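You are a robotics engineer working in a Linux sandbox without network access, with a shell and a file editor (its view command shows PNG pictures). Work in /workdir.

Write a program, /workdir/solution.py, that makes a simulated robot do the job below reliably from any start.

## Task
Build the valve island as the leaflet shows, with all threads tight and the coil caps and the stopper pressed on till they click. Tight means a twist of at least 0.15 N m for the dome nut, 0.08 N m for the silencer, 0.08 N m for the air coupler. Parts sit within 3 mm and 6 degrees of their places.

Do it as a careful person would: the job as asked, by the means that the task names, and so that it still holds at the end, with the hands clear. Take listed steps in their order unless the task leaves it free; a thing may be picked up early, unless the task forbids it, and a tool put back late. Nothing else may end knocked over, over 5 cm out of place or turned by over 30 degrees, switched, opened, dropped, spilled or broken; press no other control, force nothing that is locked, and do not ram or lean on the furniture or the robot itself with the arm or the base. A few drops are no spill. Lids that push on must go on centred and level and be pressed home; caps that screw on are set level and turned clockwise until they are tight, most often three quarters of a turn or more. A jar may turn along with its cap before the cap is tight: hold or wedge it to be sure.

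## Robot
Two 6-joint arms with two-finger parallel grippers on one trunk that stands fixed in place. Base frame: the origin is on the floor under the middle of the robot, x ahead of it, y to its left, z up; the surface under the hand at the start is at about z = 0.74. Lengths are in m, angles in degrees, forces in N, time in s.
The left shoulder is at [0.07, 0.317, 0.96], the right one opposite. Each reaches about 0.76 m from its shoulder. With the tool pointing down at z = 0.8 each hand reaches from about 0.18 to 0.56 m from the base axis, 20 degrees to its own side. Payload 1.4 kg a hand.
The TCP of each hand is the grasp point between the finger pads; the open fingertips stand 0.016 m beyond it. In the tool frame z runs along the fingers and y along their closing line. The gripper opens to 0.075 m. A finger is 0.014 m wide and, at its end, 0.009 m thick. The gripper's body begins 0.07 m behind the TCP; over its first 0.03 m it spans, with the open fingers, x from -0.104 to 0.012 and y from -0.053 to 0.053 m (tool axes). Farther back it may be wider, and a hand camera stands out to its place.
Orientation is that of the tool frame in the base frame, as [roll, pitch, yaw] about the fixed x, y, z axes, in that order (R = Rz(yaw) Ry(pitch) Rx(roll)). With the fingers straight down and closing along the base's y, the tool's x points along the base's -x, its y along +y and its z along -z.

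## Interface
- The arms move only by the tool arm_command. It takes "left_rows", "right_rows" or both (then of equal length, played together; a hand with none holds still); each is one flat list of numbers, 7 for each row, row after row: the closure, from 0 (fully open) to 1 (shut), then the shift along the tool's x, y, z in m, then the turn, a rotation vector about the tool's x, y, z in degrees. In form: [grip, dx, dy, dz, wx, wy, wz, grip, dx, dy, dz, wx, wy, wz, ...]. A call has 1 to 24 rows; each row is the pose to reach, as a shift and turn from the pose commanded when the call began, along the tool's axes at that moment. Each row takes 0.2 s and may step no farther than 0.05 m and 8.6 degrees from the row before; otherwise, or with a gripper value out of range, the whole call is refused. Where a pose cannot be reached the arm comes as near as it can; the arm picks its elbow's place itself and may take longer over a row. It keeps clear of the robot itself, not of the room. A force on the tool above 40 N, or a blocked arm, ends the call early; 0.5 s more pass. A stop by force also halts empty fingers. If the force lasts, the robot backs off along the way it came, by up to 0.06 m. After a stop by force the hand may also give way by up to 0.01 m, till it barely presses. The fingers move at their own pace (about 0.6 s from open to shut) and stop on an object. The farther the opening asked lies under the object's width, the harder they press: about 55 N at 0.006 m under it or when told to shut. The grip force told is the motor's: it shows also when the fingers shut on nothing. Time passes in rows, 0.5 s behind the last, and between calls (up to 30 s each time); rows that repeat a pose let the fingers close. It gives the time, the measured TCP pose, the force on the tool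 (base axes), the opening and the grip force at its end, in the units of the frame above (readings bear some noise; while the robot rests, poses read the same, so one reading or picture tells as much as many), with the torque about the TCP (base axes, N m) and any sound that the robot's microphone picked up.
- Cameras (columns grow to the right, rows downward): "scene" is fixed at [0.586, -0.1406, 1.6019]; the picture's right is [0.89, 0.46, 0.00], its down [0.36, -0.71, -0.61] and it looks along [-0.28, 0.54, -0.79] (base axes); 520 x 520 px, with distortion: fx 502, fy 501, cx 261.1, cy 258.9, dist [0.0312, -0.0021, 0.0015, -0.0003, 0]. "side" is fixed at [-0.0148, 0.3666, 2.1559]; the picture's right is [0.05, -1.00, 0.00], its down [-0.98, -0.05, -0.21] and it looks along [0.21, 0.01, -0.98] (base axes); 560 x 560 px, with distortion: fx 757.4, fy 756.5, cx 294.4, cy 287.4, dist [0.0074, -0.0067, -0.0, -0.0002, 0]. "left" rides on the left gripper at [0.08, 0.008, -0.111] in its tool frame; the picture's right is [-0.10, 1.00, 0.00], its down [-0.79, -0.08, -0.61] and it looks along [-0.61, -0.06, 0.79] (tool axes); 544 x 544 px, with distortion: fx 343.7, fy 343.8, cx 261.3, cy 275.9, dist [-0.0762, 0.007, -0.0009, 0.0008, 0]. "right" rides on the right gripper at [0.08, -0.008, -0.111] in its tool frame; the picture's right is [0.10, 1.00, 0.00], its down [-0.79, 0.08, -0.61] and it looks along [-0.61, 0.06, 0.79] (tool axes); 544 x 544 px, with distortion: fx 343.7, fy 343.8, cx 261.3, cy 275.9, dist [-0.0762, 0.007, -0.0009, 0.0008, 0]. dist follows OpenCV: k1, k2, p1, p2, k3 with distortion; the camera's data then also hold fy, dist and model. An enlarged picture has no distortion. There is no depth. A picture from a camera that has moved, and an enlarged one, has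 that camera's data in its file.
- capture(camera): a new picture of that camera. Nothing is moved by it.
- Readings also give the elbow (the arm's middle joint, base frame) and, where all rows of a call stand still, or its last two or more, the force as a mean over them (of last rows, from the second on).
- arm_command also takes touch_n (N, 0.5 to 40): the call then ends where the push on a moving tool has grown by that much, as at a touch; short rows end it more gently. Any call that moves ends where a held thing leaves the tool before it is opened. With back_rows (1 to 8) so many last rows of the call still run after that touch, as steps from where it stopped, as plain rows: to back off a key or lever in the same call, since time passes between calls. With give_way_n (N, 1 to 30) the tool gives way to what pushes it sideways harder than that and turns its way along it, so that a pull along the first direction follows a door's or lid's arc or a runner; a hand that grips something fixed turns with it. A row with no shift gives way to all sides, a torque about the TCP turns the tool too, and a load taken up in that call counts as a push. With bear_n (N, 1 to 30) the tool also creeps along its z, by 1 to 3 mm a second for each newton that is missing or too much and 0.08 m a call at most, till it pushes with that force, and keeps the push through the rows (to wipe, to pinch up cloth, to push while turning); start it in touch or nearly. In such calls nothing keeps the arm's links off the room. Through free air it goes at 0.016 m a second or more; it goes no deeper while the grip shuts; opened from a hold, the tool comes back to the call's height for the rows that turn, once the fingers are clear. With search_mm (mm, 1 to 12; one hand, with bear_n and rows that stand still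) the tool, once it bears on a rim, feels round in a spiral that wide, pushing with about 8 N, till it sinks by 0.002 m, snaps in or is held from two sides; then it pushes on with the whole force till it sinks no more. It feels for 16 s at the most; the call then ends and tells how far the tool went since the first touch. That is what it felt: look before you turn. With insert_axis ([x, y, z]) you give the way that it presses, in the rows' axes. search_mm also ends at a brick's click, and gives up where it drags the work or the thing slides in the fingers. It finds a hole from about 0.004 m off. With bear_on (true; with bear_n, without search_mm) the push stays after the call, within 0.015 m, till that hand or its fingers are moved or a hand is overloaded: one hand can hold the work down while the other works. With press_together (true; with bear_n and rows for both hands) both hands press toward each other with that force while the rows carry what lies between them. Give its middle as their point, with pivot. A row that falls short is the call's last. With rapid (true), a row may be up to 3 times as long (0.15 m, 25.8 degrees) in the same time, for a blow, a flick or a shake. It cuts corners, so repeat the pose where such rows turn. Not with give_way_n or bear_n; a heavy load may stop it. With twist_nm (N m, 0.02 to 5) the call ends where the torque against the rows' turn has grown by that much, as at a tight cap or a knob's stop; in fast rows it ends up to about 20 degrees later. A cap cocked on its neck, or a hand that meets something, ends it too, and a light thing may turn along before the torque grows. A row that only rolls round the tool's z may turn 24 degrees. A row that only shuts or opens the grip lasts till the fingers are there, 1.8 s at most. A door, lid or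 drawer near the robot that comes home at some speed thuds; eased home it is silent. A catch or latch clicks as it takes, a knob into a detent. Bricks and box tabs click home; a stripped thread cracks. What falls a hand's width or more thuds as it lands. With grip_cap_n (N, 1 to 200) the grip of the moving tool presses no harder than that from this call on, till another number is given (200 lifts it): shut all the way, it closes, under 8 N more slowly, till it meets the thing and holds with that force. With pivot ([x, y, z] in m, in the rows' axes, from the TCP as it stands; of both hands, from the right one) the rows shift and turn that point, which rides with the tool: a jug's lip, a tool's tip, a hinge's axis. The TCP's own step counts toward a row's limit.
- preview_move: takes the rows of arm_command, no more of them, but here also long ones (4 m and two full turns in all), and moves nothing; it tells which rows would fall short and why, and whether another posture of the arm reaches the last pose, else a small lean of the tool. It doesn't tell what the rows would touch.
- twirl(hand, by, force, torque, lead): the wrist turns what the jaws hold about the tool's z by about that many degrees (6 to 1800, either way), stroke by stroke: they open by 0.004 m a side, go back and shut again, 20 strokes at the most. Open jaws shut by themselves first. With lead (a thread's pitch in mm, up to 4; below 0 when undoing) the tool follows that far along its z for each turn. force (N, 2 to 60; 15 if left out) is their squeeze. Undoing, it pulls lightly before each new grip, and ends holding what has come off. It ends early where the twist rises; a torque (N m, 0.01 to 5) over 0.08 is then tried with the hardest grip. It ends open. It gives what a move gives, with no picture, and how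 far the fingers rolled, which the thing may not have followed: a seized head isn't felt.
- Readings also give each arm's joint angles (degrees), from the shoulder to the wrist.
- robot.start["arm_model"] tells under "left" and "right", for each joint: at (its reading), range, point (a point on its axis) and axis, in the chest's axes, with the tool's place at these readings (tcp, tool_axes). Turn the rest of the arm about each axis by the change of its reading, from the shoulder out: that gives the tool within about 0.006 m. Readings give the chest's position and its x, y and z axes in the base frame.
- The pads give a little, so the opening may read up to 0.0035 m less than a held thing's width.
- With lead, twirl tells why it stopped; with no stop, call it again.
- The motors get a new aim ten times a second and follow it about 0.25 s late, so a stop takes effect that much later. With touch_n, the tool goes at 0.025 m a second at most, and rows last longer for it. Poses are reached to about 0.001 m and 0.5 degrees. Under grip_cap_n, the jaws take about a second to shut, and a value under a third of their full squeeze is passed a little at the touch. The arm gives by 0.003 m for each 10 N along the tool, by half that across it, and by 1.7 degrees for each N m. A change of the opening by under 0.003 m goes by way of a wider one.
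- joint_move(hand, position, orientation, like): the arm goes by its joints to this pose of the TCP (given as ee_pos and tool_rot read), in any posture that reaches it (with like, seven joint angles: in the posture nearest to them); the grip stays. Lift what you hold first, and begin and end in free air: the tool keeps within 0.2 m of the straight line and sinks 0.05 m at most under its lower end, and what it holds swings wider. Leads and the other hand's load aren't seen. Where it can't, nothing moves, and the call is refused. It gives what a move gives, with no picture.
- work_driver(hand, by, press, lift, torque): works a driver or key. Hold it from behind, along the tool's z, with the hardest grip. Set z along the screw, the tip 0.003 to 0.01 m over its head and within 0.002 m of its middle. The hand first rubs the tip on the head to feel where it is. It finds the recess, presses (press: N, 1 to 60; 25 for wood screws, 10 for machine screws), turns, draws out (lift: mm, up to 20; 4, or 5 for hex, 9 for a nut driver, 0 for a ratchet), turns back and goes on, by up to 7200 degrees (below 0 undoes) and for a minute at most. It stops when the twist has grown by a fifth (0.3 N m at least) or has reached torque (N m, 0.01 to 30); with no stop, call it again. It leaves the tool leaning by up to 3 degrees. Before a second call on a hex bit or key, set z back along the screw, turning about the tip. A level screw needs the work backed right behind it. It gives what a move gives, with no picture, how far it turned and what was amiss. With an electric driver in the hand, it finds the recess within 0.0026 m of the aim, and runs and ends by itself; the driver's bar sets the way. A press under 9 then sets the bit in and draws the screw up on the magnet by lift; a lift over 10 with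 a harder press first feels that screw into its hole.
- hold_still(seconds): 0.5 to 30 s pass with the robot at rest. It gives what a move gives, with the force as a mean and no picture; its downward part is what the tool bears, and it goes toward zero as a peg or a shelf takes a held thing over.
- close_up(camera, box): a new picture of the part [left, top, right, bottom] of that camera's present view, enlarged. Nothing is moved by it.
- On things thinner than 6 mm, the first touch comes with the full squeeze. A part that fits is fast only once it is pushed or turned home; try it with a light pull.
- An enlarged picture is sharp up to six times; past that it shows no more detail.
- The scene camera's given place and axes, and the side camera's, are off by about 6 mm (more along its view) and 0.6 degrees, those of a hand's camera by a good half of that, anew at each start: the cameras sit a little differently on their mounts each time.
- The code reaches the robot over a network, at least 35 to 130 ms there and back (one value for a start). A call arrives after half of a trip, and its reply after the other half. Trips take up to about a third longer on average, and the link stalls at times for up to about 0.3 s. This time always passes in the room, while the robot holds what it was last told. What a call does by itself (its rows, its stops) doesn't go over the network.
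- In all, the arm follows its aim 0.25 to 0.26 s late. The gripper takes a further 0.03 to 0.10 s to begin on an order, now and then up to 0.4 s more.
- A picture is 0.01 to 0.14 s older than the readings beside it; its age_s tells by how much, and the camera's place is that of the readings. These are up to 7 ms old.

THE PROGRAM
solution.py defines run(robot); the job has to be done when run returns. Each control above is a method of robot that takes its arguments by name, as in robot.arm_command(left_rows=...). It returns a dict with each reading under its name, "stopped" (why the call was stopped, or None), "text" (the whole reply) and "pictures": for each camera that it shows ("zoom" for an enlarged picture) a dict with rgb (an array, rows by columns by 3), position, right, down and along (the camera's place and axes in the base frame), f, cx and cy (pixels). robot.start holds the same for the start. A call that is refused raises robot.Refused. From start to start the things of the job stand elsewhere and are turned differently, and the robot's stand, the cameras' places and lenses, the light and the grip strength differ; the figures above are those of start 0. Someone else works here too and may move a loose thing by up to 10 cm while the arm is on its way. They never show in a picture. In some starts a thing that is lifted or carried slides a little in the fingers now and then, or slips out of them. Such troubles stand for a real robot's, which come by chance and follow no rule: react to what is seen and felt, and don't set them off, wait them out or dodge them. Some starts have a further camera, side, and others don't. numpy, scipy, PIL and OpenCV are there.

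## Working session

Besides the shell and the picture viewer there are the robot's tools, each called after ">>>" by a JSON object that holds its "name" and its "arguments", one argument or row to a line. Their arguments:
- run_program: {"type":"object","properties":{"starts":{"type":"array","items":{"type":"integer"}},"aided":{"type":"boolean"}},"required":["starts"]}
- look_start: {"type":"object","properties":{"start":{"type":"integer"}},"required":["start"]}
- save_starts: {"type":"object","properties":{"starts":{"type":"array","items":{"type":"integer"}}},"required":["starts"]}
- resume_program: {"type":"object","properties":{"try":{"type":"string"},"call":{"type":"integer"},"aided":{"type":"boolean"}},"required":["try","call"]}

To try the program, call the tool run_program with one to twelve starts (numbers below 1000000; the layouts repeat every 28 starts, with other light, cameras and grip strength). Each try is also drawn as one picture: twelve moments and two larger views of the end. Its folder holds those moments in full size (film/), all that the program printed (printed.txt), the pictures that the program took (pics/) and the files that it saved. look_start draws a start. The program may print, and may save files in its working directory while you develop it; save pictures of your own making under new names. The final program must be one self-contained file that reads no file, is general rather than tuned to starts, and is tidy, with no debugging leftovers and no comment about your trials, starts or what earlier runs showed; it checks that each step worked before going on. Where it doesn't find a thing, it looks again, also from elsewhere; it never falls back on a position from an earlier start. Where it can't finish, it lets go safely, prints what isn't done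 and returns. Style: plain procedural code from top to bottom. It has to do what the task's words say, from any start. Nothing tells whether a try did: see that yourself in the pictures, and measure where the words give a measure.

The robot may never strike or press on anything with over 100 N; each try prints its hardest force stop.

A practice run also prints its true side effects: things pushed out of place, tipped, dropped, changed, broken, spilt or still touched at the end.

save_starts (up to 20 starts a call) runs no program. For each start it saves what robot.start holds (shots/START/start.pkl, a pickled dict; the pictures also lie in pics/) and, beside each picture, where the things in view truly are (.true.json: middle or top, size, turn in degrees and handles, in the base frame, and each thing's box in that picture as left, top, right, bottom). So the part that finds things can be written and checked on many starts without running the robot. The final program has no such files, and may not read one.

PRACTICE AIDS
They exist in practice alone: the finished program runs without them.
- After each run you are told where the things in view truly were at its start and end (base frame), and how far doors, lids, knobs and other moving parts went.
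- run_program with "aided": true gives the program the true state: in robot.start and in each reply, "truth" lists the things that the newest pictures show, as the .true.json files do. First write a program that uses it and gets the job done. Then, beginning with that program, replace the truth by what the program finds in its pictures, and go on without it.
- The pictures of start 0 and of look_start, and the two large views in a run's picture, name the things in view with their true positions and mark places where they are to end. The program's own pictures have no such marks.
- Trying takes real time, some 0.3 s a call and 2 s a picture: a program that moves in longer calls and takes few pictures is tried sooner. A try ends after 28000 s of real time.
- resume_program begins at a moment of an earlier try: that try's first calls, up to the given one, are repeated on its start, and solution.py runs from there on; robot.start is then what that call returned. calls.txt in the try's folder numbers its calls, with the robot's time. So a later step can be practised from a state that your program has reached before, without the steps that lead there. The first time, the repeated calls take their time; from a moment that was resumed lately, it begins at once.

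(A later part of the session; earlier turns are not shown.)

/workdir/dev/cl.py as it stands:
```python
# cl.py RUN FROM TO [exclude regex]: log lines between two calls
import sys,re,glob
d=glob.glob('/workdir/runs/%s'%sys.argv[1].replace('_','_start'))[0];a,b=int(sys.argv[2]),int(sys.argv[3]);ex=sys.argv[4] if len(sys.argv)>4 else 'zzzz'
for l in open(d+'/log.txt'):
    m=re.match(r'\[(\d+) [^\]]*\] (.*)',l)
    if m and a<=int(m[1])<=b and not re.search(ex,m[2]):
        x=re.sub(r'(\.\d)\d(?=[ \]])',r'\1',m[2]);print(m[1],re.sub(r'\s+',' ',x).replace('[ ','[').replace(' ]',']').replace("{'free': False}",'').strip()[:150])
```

```bash
cd /workdir; python dev/cl.py 037_173 205 380 | cut -c1-190 | grep -v 'drive.*z [0-9][0-9][0-9]' | grep -v '^[0-9]* drive' | head -130
```

```text
205 measure 93 valve OK q 0.7 sup 344 strain 1.2 moved [-0.0 0.3 -0.4] [0.2 0.3 -0.1]
207 measure 94 work OK q 0.8 sup 738 strain 3.0 moved [-1.2 -1.5 0.7] [-0.1 0.1 0.2]
208 measure 95 work FAIL q 0.3 sup 331 strain -1.0 moved [0. 0. 0.] [0. 0. 0.]
208 measure 96 valve OK q 0.7 sup 313 strain 0.3 moved [-0.0 0.0 -0.0] [0.0 0.0 -0.0]
208 seat off [2.3 0.9 29.1] [-2.9 -0.5 -0.5] F [-0.3 -0.7 -0.2] M [0.0 0.0 -0.0] w 21.4
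210 measure 97 work OK q 0.7 sup 767 strain 3.4 moved [0.0 -0.5 -0.1] [-0.1 -0.0 0.1]
210 measure 98 valve OK q 0.7 sup 318 strain 0.1 moved [-0.0 0.0 -0.0] [0.0 0.0 -0.0]
210 seat off [0.8 -1.2 17.2] [-1. -0.1 -0.0] F [-0.2 -0.4 -0.4] M [0.0 0.0 0.0] w 21.4
212 measure 99 work OK q 0.7 sup 790 strain 2.6 moved [-0.3 -0.7 0.3] [-0.1 0.0 0.1]
212 measure 100 valve OK q 0.7 sup 317 strain 0.1 moved [-0.0 0.0 0.0] [0.0 0.0 -0.0]
212 seat off [-0.3 0.1 3.7] [0.2 0.0 -0.1] F [0.4 -0.1 -0.4] M [0.0 0.0 0.] w 21.4
212 ENTERED valve tries 1 off [-0.2 0.0 3.7] [0.1 -0.0 -0.0] F [0.4 -0.1 -0.4] M [0.0 0.0 0.] w 21.4
217 measure 101 work OK q 0.8 sup 646 strain 0.5 moved [0.3 0.8 0.1] [0.0 -0.0 -0.2]
218 measure 102 valve OK q 0.8 sup 321 strain 0.1 moved [-0.1 -0.0 -0.2] [-0.2 -0.1 -0.0]
218 CHECK valve [-0.0 -0. -0.2] [-0.2 -0.1 -0.] manifold [12.1 2.7 0.2]
218 DONE valve
218 WORK bar [0. -12.]
218 plan bar right cost 12.8 w 16 tilt 7 relay askew 0 bar [514. -154. 0.] up [-0. -0. 1.]
218 take bar right gcost 3.6
221 measure 103 bar OK q 0.8 sup 108 strain 22.2 moved [4.1 -18.1 3.7] [-0.7 0.1 0.1]
223 measure 104 bar OK q 0.8 sup 96 strain 1.0 moved [1.6 0.6 1.6] [-0.1 -0.0 0.1]
223 WORK bar [0. -12.]
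223 plan bar right cost 14.7 w 16 tilt 12 relay askew 0 bar [519. -141. 0.] up [-0. -0. 1.]
223 take bar right gcost 5.5
225 measure 105 bar OK q 0.8 sup 104 strain 0.8 moved [-0.0 -0.4 1.3] [-0.1 0.0 -0.0]
227 measure 106 bar OK q 0.8 sup 121 strain 10.3 moved [-0.5 -0.2 2.6] [-0.2 0.1 -0.0]
231 shut bar from 31.5 to 15.3 (16.0) site in tool [0.6 -0.7 8.6]
233 measure 107 bar OK q 0.8 sup 120 strain 12.7 moved [-0.5 -0.2 3.5] [-0.0 -0.9 0.0]
233 release cost 7.4 [256. -141.] lean 2 up 1.0
235 measure 108 bar OK q 0.7 sup 112 strain 0.8 moved [0.2 -0.0 0.5] [-0.0 -0.1 0.0]
238 WORK bar [0. -12.]
238 plan bar left cost 5.9 w 16 tilt 25 bar [256. -140. 0.] up [0. 0. 1.]
238 take bar left gcost 1.3
242 measure 109 bar OK q 0.6 sup 129 strain 2.0 moved [-1.1 3.7 -0.5] [-0.0 0.0 1.8]
244 measure 110 bar OK q 0.5 sup 135 strain 1.3 moved [0.7 -0.2 0.2] [0.0 0.0 -0.0]
246 shut bar from 39.8 to 15.7 (16.0) site in tool [4.5 -2.2 17.1]
248 measure 111 bar OK q 0.6 sup 120 strain 2.1 moved [-0.0 -0.2 0.7] [0.0 0.3 -0.3]
251 measure 112 work OK q 0.7 sup 473 strain 2.9 moved [-1.8 0.6 0.8] [0.1 0.1 0.2]
252 measure 113 work OK q 0.7 sup 514 strain 0.5 moved [-0.0 0. 0.0] [-0.0 -0.0 0.0]
252 measure 114 bar OK q 0.6 sup 116 strain 0.7 moved [-0.3 0.0 0.2] [0.0 -0.0 -0.0]
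252 seat off [2.3 1.0 36.8] [0.2 1.6 -0.0] F [0.1 -0.6 -0.4] M [-0.0 0.0 0.0] w 15.7
254 measure 115 work OK q 0.7 sup 556 strain 0.5 moved [-0.1 -0.0 -0.1] [-0.0 0. 0.0]
254 measure 116 bar OK q 0.6 sup 112 strain 0.1 moved [-0.0 0. 0.1] [-0.0 0.0 -0.0]
254 seat off [-0.2 -0.1 23.1] [-0.3 0.8 -0.3] F [-0.9 0.2 -1.4] M [0.0 -0.0 0.0] w 15.7
256 measure 117 work OK q 0.8 sup 521 strain 2.6 moved [-1.2 -0.0 0.4] [0.0 0.0 0.1]
256 measure 118 bar OK q 0.6 sup 109 strain 0.2 moved [0.0 0. 0.0] [-0. 0.0 -0.0]
256 seat off [-0.4 1.4 11.3] [0.2 -0.1 -0.0] F [-0.7 -1.9 1.7] M [0.1 -0.1 0.0] w 15.7
256 ENTERED bar tries 1 off [-0.1 1.1 11.6] [-0.1 -0.1 0.1] F [-0.7 -1.9 1.7] M [0.1 -0.1 0.0] w 15.7
261 measure 119 work OK q 0.7 sup 479 strain 1.1 moved [-0.7 0.4 0.5] [0.1 0.0 0.1]
262 measure 120 bar OK q 0.7 sup 140 strain 11.5 moved [-0.2 -2.5 2.1] [0.7 -3.6 -0.0]
264 measure 121 work OK q 0.7 sup 455 strain 2.1 moved [1.5 0.0 -0.2] [-0.0 -0.1 -0.1]
265 measure 122 bar OK q 0.6 sup 131 strain 14.1 moved [-0.2 -2.5 3.0] [0.3 -2.4 -0.4]
267 measure 123 work OK q 0.7 sup 378 strain 1.2 moved [0.1 0.4 -0.2] [-0.0 -0.0 -0.0]
268 measure 124 bar OK q 0.6 sup 145 strain 11.5 moved [-0.1 -2.3 1.2] [1.4 -3.5 -0.0]
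268 CHECK bar [0.0 1.8 1.7] [-3.7 3.4 0.] manifold [10.2 1.2 0.4]
268 MISHAP RuntimeError('the bar does not sit right') in ['check_seat']
268 RECOVER
278 STOCK 2 None gone ['nut [576. -178. 7.] up [-0. 0.9 0.2]'] new ['nut [574. -186. -0.] up [0. -0. 1.]'] missing {}
278 WORK bar [0. -12.]
280 measure 125 work OK q 0.7 sup 349 strain 1.8 moved [2.3 -0.4 -0.7] [-0.2 -0.1 -0.2]
281 measure 126 bar OK q 0.6 sup 132 strain 13.3 moved [0.7 -2.6 4.5] [-2.3 0.2 -1.4]
283 measure 127 work OK q 0.6 sup 412 strain 1.9 moved [-0.6 1.2 0.4] [0.1 0.0 0.0]
284 measure 128 bar OK q 0.7 sup 150 strain 6.7 moved [-0.1 -1.8 1.0] [1.7 -3.1 0.5]
284 CHECK bar [0.0 1.3 0.4] [-3.6 3.1 0.5] manifold [12.1 0.2 0.0]
284 DONE bar
284 WORK nut [-80. -12.]
284 plan nut left cost 3.7 w 10 tilt 12 nut [341. -124. -0.] up [-0. -0. 1.]
284 take nut left gcost 1.3
286 measure 129 nut OK q 0.8 sup 95 strain 1.1 moved [2.2 -1.6 0.4] [-0.0 -0.1 -0.4]
288 measure 130 nut OK q 0.7 sup 154 strain 2.8 moved [0.3 -0.7 0.8] [-0.1 -0.1 -0.2]
290 shut nut from 30.9 to 12.6 (10.0) site in tool [0.3 -1.0 15.0]
293 shut nut from 30.7 to 12.5 (10.0) site in tool [1.7 0.9 15.2]
295 measure 131 nut OK q 0.7 sup 109 strain 2.6 moved [-0.5 -0.1 0.0] [-0.1 -1. 0.0]
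297 measure 132 work OK q 0.5 sup 383 strain 3.0 moved [-1.2 0.8 -0.5] [0.0 0.1 0.2]
298 measure 133 work FAIL q 0.4 sup 337 strain -1.0 moved [0. 0. 0.] [0. 0. 0.]
298 measure 134 nut OK q 0.5 sup 120 strain 1.7 moved [-0.0 0.0 0.0] [-0.1 -1.1 0.0]
298 seat off [2.6 -1.8 25.9] [-0.5 3.4 0.2] F [-0.2 0.2 -0.3] M [0.0 0.0 0.0] w 12.5
300 measure 135 work FAIL q 0.4 sup 310 strain -1.0 moved [0. 0. 0.] [0. 0. 0.]
301 measure 136 work OK q 0.5 sup 380 strain 0.5 moved [0.0 -0.0 -0.3] [-0.0 -0.0 0.0]
301 measure 137 nut OK q 0.6 sup 124 strain 0.9 moved [-0.0 -0. 0.2] [-0.1 -0.6 0.0]
301 seat off [-0.7 -1.0 16.6] [0.0 1.3 0.3] F [-2.7 0.4 0.4] M [-0.0 -0.0 0.0] w 12.5
303 measure 138 work FAIL q 0.4 sup 338 strain -1.0 moved [0. 0. 0.] [0. 0. 0.]
304 measure 139 work OK q 0.5 sup 398 strain 2.6 moved [-1.0 -0.2 -0.4] [-0.0 0. 0.1]
304 measure 140 nut OK q 0.6 sup 117 strain 1.8 moved [-0.3 -0.0 -0.1] [-0.1 0.2 0.0]
304 seat off [0.0 -0.0 11.4] [0.4 -0.6 -0.0] F [0.5 -0.8 9.2] M [0.0 0.0 0.] w 12.5
307 measure 141 work FAIL q 0.4 sup 301 strain -1.0 moved [0. 0. 0.] [0. 0. 0.]
308 measure 142 work OK q 0.5 sup 390 strain 1.2 moved [0.6 0.8 0.1] [0.0 -0.0 -0.0]
308 measure 143 nut OK q 0.6 sup 117 strain 1.1 moved [-0.1 0. 0.0] [-0.0 0.1 0.0]
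308 seat off [-2.2 -0.2 12.1] [-0.4 0.9 0.1] F [-0.6 0. 0.1] M [-0.0 0. 0.0] w 12.5
310 measure 144 work FAIL q 0.4 sup 329 strain -1.0 moved [0. 0. 0.] [0. 0. 0.]
311 measure 145 work OK q 0.5 sup 398 strain 1.8 moved [-1.0 -0.3 -0.2] [-0.0 0.0 0.1]
311 measure 146 nut OK q 0.5 sup 115 strain 0.3 moved [-0.1 0. 0.0] [-0.0 0.2 0.0]
311 seat off [-1.4 1.3 8.8] [0.2 -0.4 0.0] F [-0.3 -0.1 7.7] M [0.0 0.0 0.0] w 12.5
314 measure 147 work FAIL q 0.4 sup 305 strain -1.0 moved [0. 0. 0.] [0. 0. 0.]
315 measure 148 work OK q 0.5 sup 381 strain 1.6 moved [1.2 -0.4 -0.1] [-0.0 -0.0 -0.0]
315 measure 149 nut OK q 0.5 sup 126 strain 1.1 moved [-0.0 0.0 -0.0] [0.0 -0.0 -0.0]
315 seat off [-1.9 0.6 13.4] [-0.6 1.2 0.1] F [-0.4 -0.2 0.5] M [0. 0.0 -0.0] w 12.5
317 measure 150 work FAIL q 0.4 sup 338 strain -1.0 moved [0. 0. 0.] [0. 0. 0.]
318 measure 151 work OK q 0.5 sup 391 strain 0.9 moved [-0.0 0.8 0.0] [0.0 0.0 -0.0]
318 measure 152 nut OK q 0.5 sup 122 strain 0.3 moved [-0.0 0. -0.0] [0.0 -0.3 -0.0]
318 seat off [-0.0 0.6 7.8] [0.5 -0. -0.0] F [-0.4 0.1 6.3] M [0.0 -0.0 0.0] w 12.5
318 ENTERED nut tries 3 off [-0.0 0.5 7.5] [0.3 -0.2 0.0] F [-0.4 0.1 6.3] M [0.0 -0.0 0.0] w 12.5
319 turned 119 total 119 twist 0.2 False off [-4.2 -9.1 5.1] [-2.3 0.3] F [-2.2 3.3 2.9] M [-0.0 -0.0 -0.0] w 12.4
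320 MISHAP RuntimeError('the thread of the nut has not caught') in ['start_thread']
320 RECOVER
321 release cost 0.8 [499. 231.] lean 0 up 1.0
323 measure 153 nut OK q 0.5 sup 182 strain 1.4 moved [0.0 -0.0 0.2] [-0.1 0.2 -0.0]
324 PULL rose -72.3 F [-0.7 0.5 0.6]
336 STOCK 3 None gone [] new ['nut [501. 231. -0.] up [-0. -0. 1.]'] missing {}
336 WORK nut [-80. -12.]
336 plan nut left cost 3.5 w 10 tilt 0 nut [501. 231. -0.] up [-0. -0. 1.]
336 take nut left gcost 0.0
339 measure 154 nut OK q 0.8 sup 100 strain 1.2 moved [0.3 1.6 -0.3] [0.0 -0.0 -1.8]
341 measure 155 nut OK q 0.8 sup 180 strain 0.4 moved [0.2 -0.1 -0.0] [0. -0.0 0.1]
344 shut nut from 33.7 to 9.3 (10.0) site in tool [-1.0 -1.0 11.8]
346 measure 156 nut OK q 0.7 sup 59 strain 1.7 moved [0.5 0.2 -0.1] [-0.2 -0.2 -0.0]
348 measure 157 work OK q 0.6 sup 461 strain 0.6 moved [-0.2 0.2 0.4] [0.0 0.0 0.0]
349 measure 158 work OK q 0.5 sup 663 strain 3.2 moved [0.0 0. 0.1] [-0.0 0.0 -0.0]
349 measure 159 nut OK q 0.6 sup 79 strain 2.8 moved [-0.0 -0.0 -0.0] [-0.0 -1.2 0.0]
349 seat off [-0.2 -2.9 28.1] [-0.2 2.2 -0.1] F [1.8 -2.4 0.] M [0.0 0.0 0.0] w 9.3
351 measure 160 work OK q 0.5 sup 617 strain 2.2 moved [-0.8 0.2 0.1] [0.0 0.0 0.0]
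351 measure 161 nut OK q 0.7 sup 83 strain 0.7 moved [0.0 -0.0 0.0] [-0.0 -0.5 -0.0]
351 seat off [0.9 1.1 14.8] [0.1 1.0 -0.0] F [-2.8 3. 0.3] M [0.0 0.0 0.0] w 9.3
353 measure 162 work OK q 0.5 sup 590 strain 0.5 moved [0.2 0.1 -0.1] [-0.0 -0.0 0.0]
353 measure 163 nut OK q 0.7 sup 88 strain 0.3 moved [0.0 -0.0 0.0] [-0.0 -0.5 -0.]
353 seat off [0.5 3.2 6.4] [1.0 -0.1 0.0] F [0. -0.9 7.] M [0.0 -0.0 0.] w 9.3
356 measure 164 work OK q 0.5 sup 624 strain 0.9 moved [-0.7 -0.4 0.1] [-0.0 0.0 0.0]
356 measure 165 nut OK q 0.6 sup 81 strain 0.2 moved [-0.0 -0.0 0.0] [-0.0 -0.2 -0.0]
356 seat off [2.1 1.5 15.5] [-0.0 0.8 -0.2] F [1.2 -0.5 1.8] M [0.0 -0.0 -0.0] w 9.3
358 measure 166 work OK q 0.5 sup 587 strain 0.2 moved [-0.3 0.1 0.1] [0.0 -0. -0.0]
```

View /workdir/runs/037_start173/film.png

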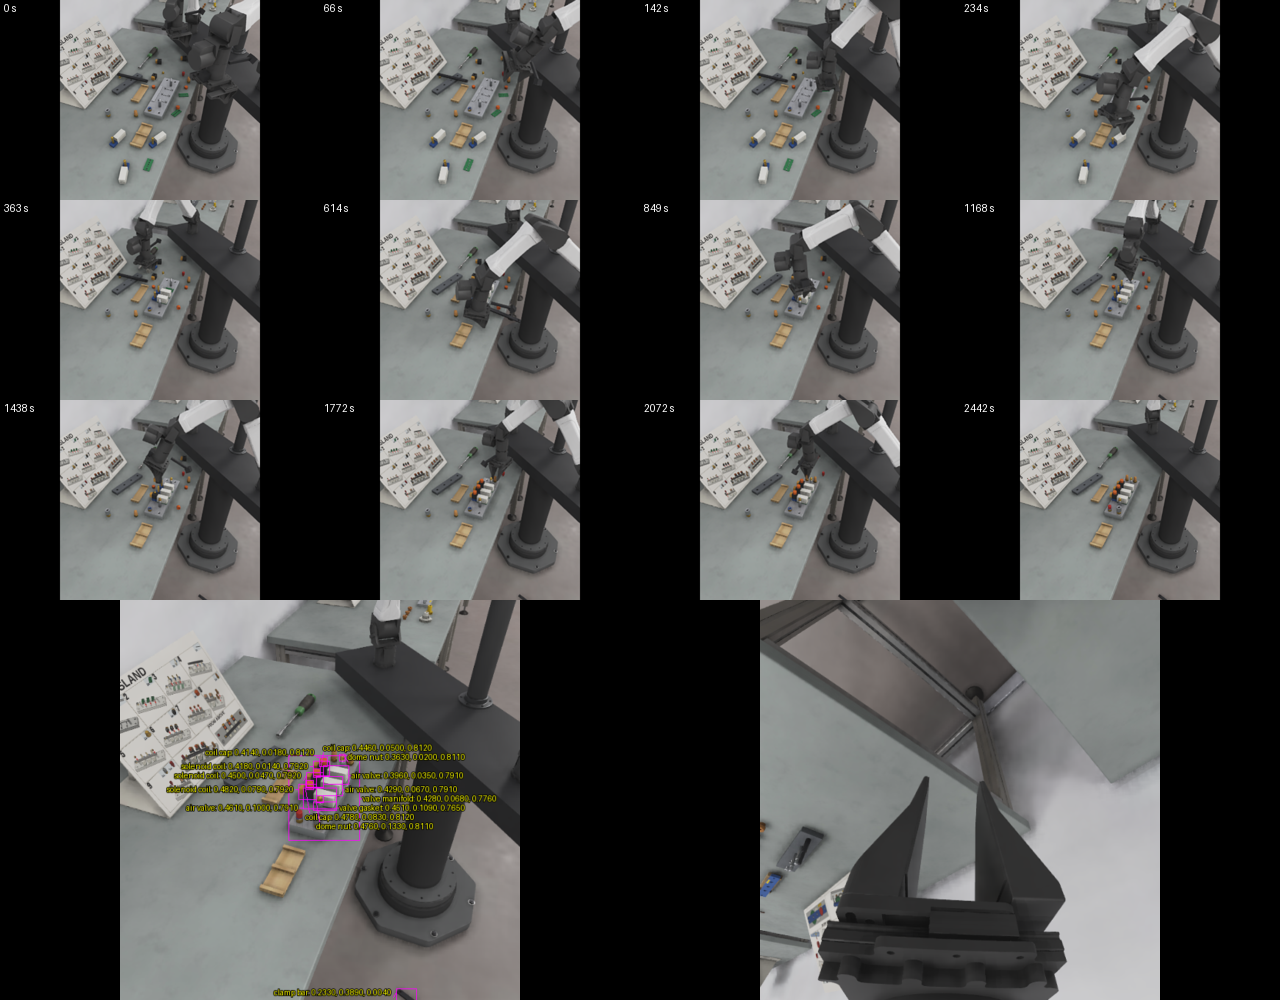

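```bash
cd /workdir; cat dev/sheet.py | head -20; ls runs/037_start173/m | grep jpg | sed -n 116,130p | tr '\n' ' '; python - <<'E'
import cv2,numpy as np,glob
ims=[cv2.resize(cv2.imread(glob.glob('/workdir/runs/037_start173/m/%03d_*.jpg'%k)[0]),(540,540)) for k in (116,118,120,122,124,128)]
cv2.imwrite('/workdir/dev/v.png',np.vstack([np.hstack(ims[:3]),np.hstack(ims[3:])]))
E
python dev/cl.py 037_173 254 262 | cut -c1-200;  grep -n '"bar"' src/b_shapes.py src/c_colours.py src/d_vision.py src/e_calibration.py src/g_finding.py src/h_looking.py | cut -c1-260
```

```text
import sys,cv2,numpy as np,glob
def sheet(ims,out,cols=4,size=450,labels=None):
    T=[]
    for k,im in enumerate(ims):
        if isinstance(im,str): 
            lab=im.split('/')[-1][:-4];im=cv2.imread(im)
        else: lab=labels[k] if labels else str(k)
        s=size/max(im.shape[:2]);im=cv2.resize(im,None,fx=s,fy=s,interpolation=cv2.INTER_AREA)
        t=np.zeros((size,size,3),np.uint8);t[:im.shape[0],:im.shape[1]]=im[:size,:size]
        cv2.putText(t,lab,(4,16),0,.5,(0,0,255),1,cv2.LINE_AA);T.append(t)
    while len(T)%cols:T.append(T[0]*0)
    cv2.imwrite(out,np.vstack([np.hstack(T[i:i+cols]) for i in range(0,len(T),cols)]))
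if __name__=='__main__':
    d=sys.argv[1];cols=int(sys.argv[2]);size=int(sys.argv[3])
    fs=[glob.glob(f'{d}/pics/{int(n):03d}_*.png')[0] for n in sys.argv[4:]]
    sheet(fs,'/workdir/pics/s.png',cols,size)
116_bar.jpg 117_work.jpg 118_bar.jpg 119_work.jpg 120_bar.jpg 121_work.jpg 122_bar.jpg 123_work.jpg 124_bar.jpg 125_work.jpg 126_bar.jpg 127_work.jpg 128_bar.jpg 129_nut.jpg 130_nut.jpg 254 measure 115 work OK q 0.7 sup 556 strain 0.5 moved [-0.1 -0.0 -0.1] [-0.0 0. 0.0]
254 measure 116 bar OK q 0.6 sup 112 strain 0.1 moved [-0.0 0. 0.1] [-0.0 0.0 -0.0]
254 seat off [-0.2 -0.1 23.1] [-0.3 0.8 -0.3] F [-0.9 0.2 -1.4] M [0.0 -0.0 0.0] w 15.7
255 drive left 5 err [1.7 -0.3 2.6] dq [0.1 -0.1 -0.5 0.3 -0.1 0.0] F [-0.7 -1.9 1.7] Mz 0.0 w 15.7 z 88.9
256 measure 117 work OK q 0.8 sup 521 strain 2.6 moved [-1.2 -0.0 0.4] [0.0 0.0 0.1]
256 measure 118 bar OK q 0.6 sup 109 strain 0.2 moved [0.0 0. 0.0] [-0. 0.0 -0.0]
256 seat off [-0.4 1.4 11.3] [0.2 -0.1 -0.0] F [-0.7 -1.9 1.7] M [0.1 -0.1 0.0] w 15.7
256 ENTERED bar tries 1 off [-0.1 1.1 11.6] [-0.1 -0.1 0.1] F [-0.7 -1.9 1.7] M [0.1 -0.1 0.0] w 15.7
257 drive left 7  err [2.4 -0.9 3.8] dq [-0.1 -0.2 -0.5 0.2 0.5 -0.1] F [0.7 -0.8 6.3] Mz -0.0 w 15.7 z 80.9
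258 drive left 4  err [0.1 0.4 -0.4] dq [0.0 0.0 0.0 -0.0 -0.0 -0.0] F [-1.5 0.3 2.1] Mz 0.0 w 15.7 z 80.7
260 drive left 4 err [4.2 -2.1 9.0] dq [0.1 -0.1 -1.8 1.3 -0.0 -0.2] F [-0.7 -0.4 -1.6] Mz 0.0 w 28.4 z 114.9
261 measure 119 work OK q 0.7 sup 479 strain 1.1 moved [-0.7 0.4 0.5] [0.1 0.0 0.1]
262 measure 120 bar OK q 0.7 sup 140 strain 11.5 moved [-0.2 -2.5 2.1] [0.7 -3.6 -0.0]
src/b_shapes.py:96:    "bar": model(
src/g_finding.py:5:WANTED = {"gasket": 3, "valve": 3, "bar": 1, "nut": 2, "coil": 3, "cap": 3, "silencer": 2, "coupler": 1, "stopper": 1}
src/g_finding.py:8:                ("gasket", "valve", "coil", "cap", "silencer", "coupler", "stopper"), ("gasket", "cap", "nut", "bar", "coil"))
src/g_finding.py:37:        repeats = shape.symmetry if abs(up[2]) == 1 or kind == "bar" else 1
src/g_finding.py:121:    return thing.kind == "bar" and bool(sides) and (gap_to(np.vstack(sides), line) < 6 * MM).mean() > 0.7
```

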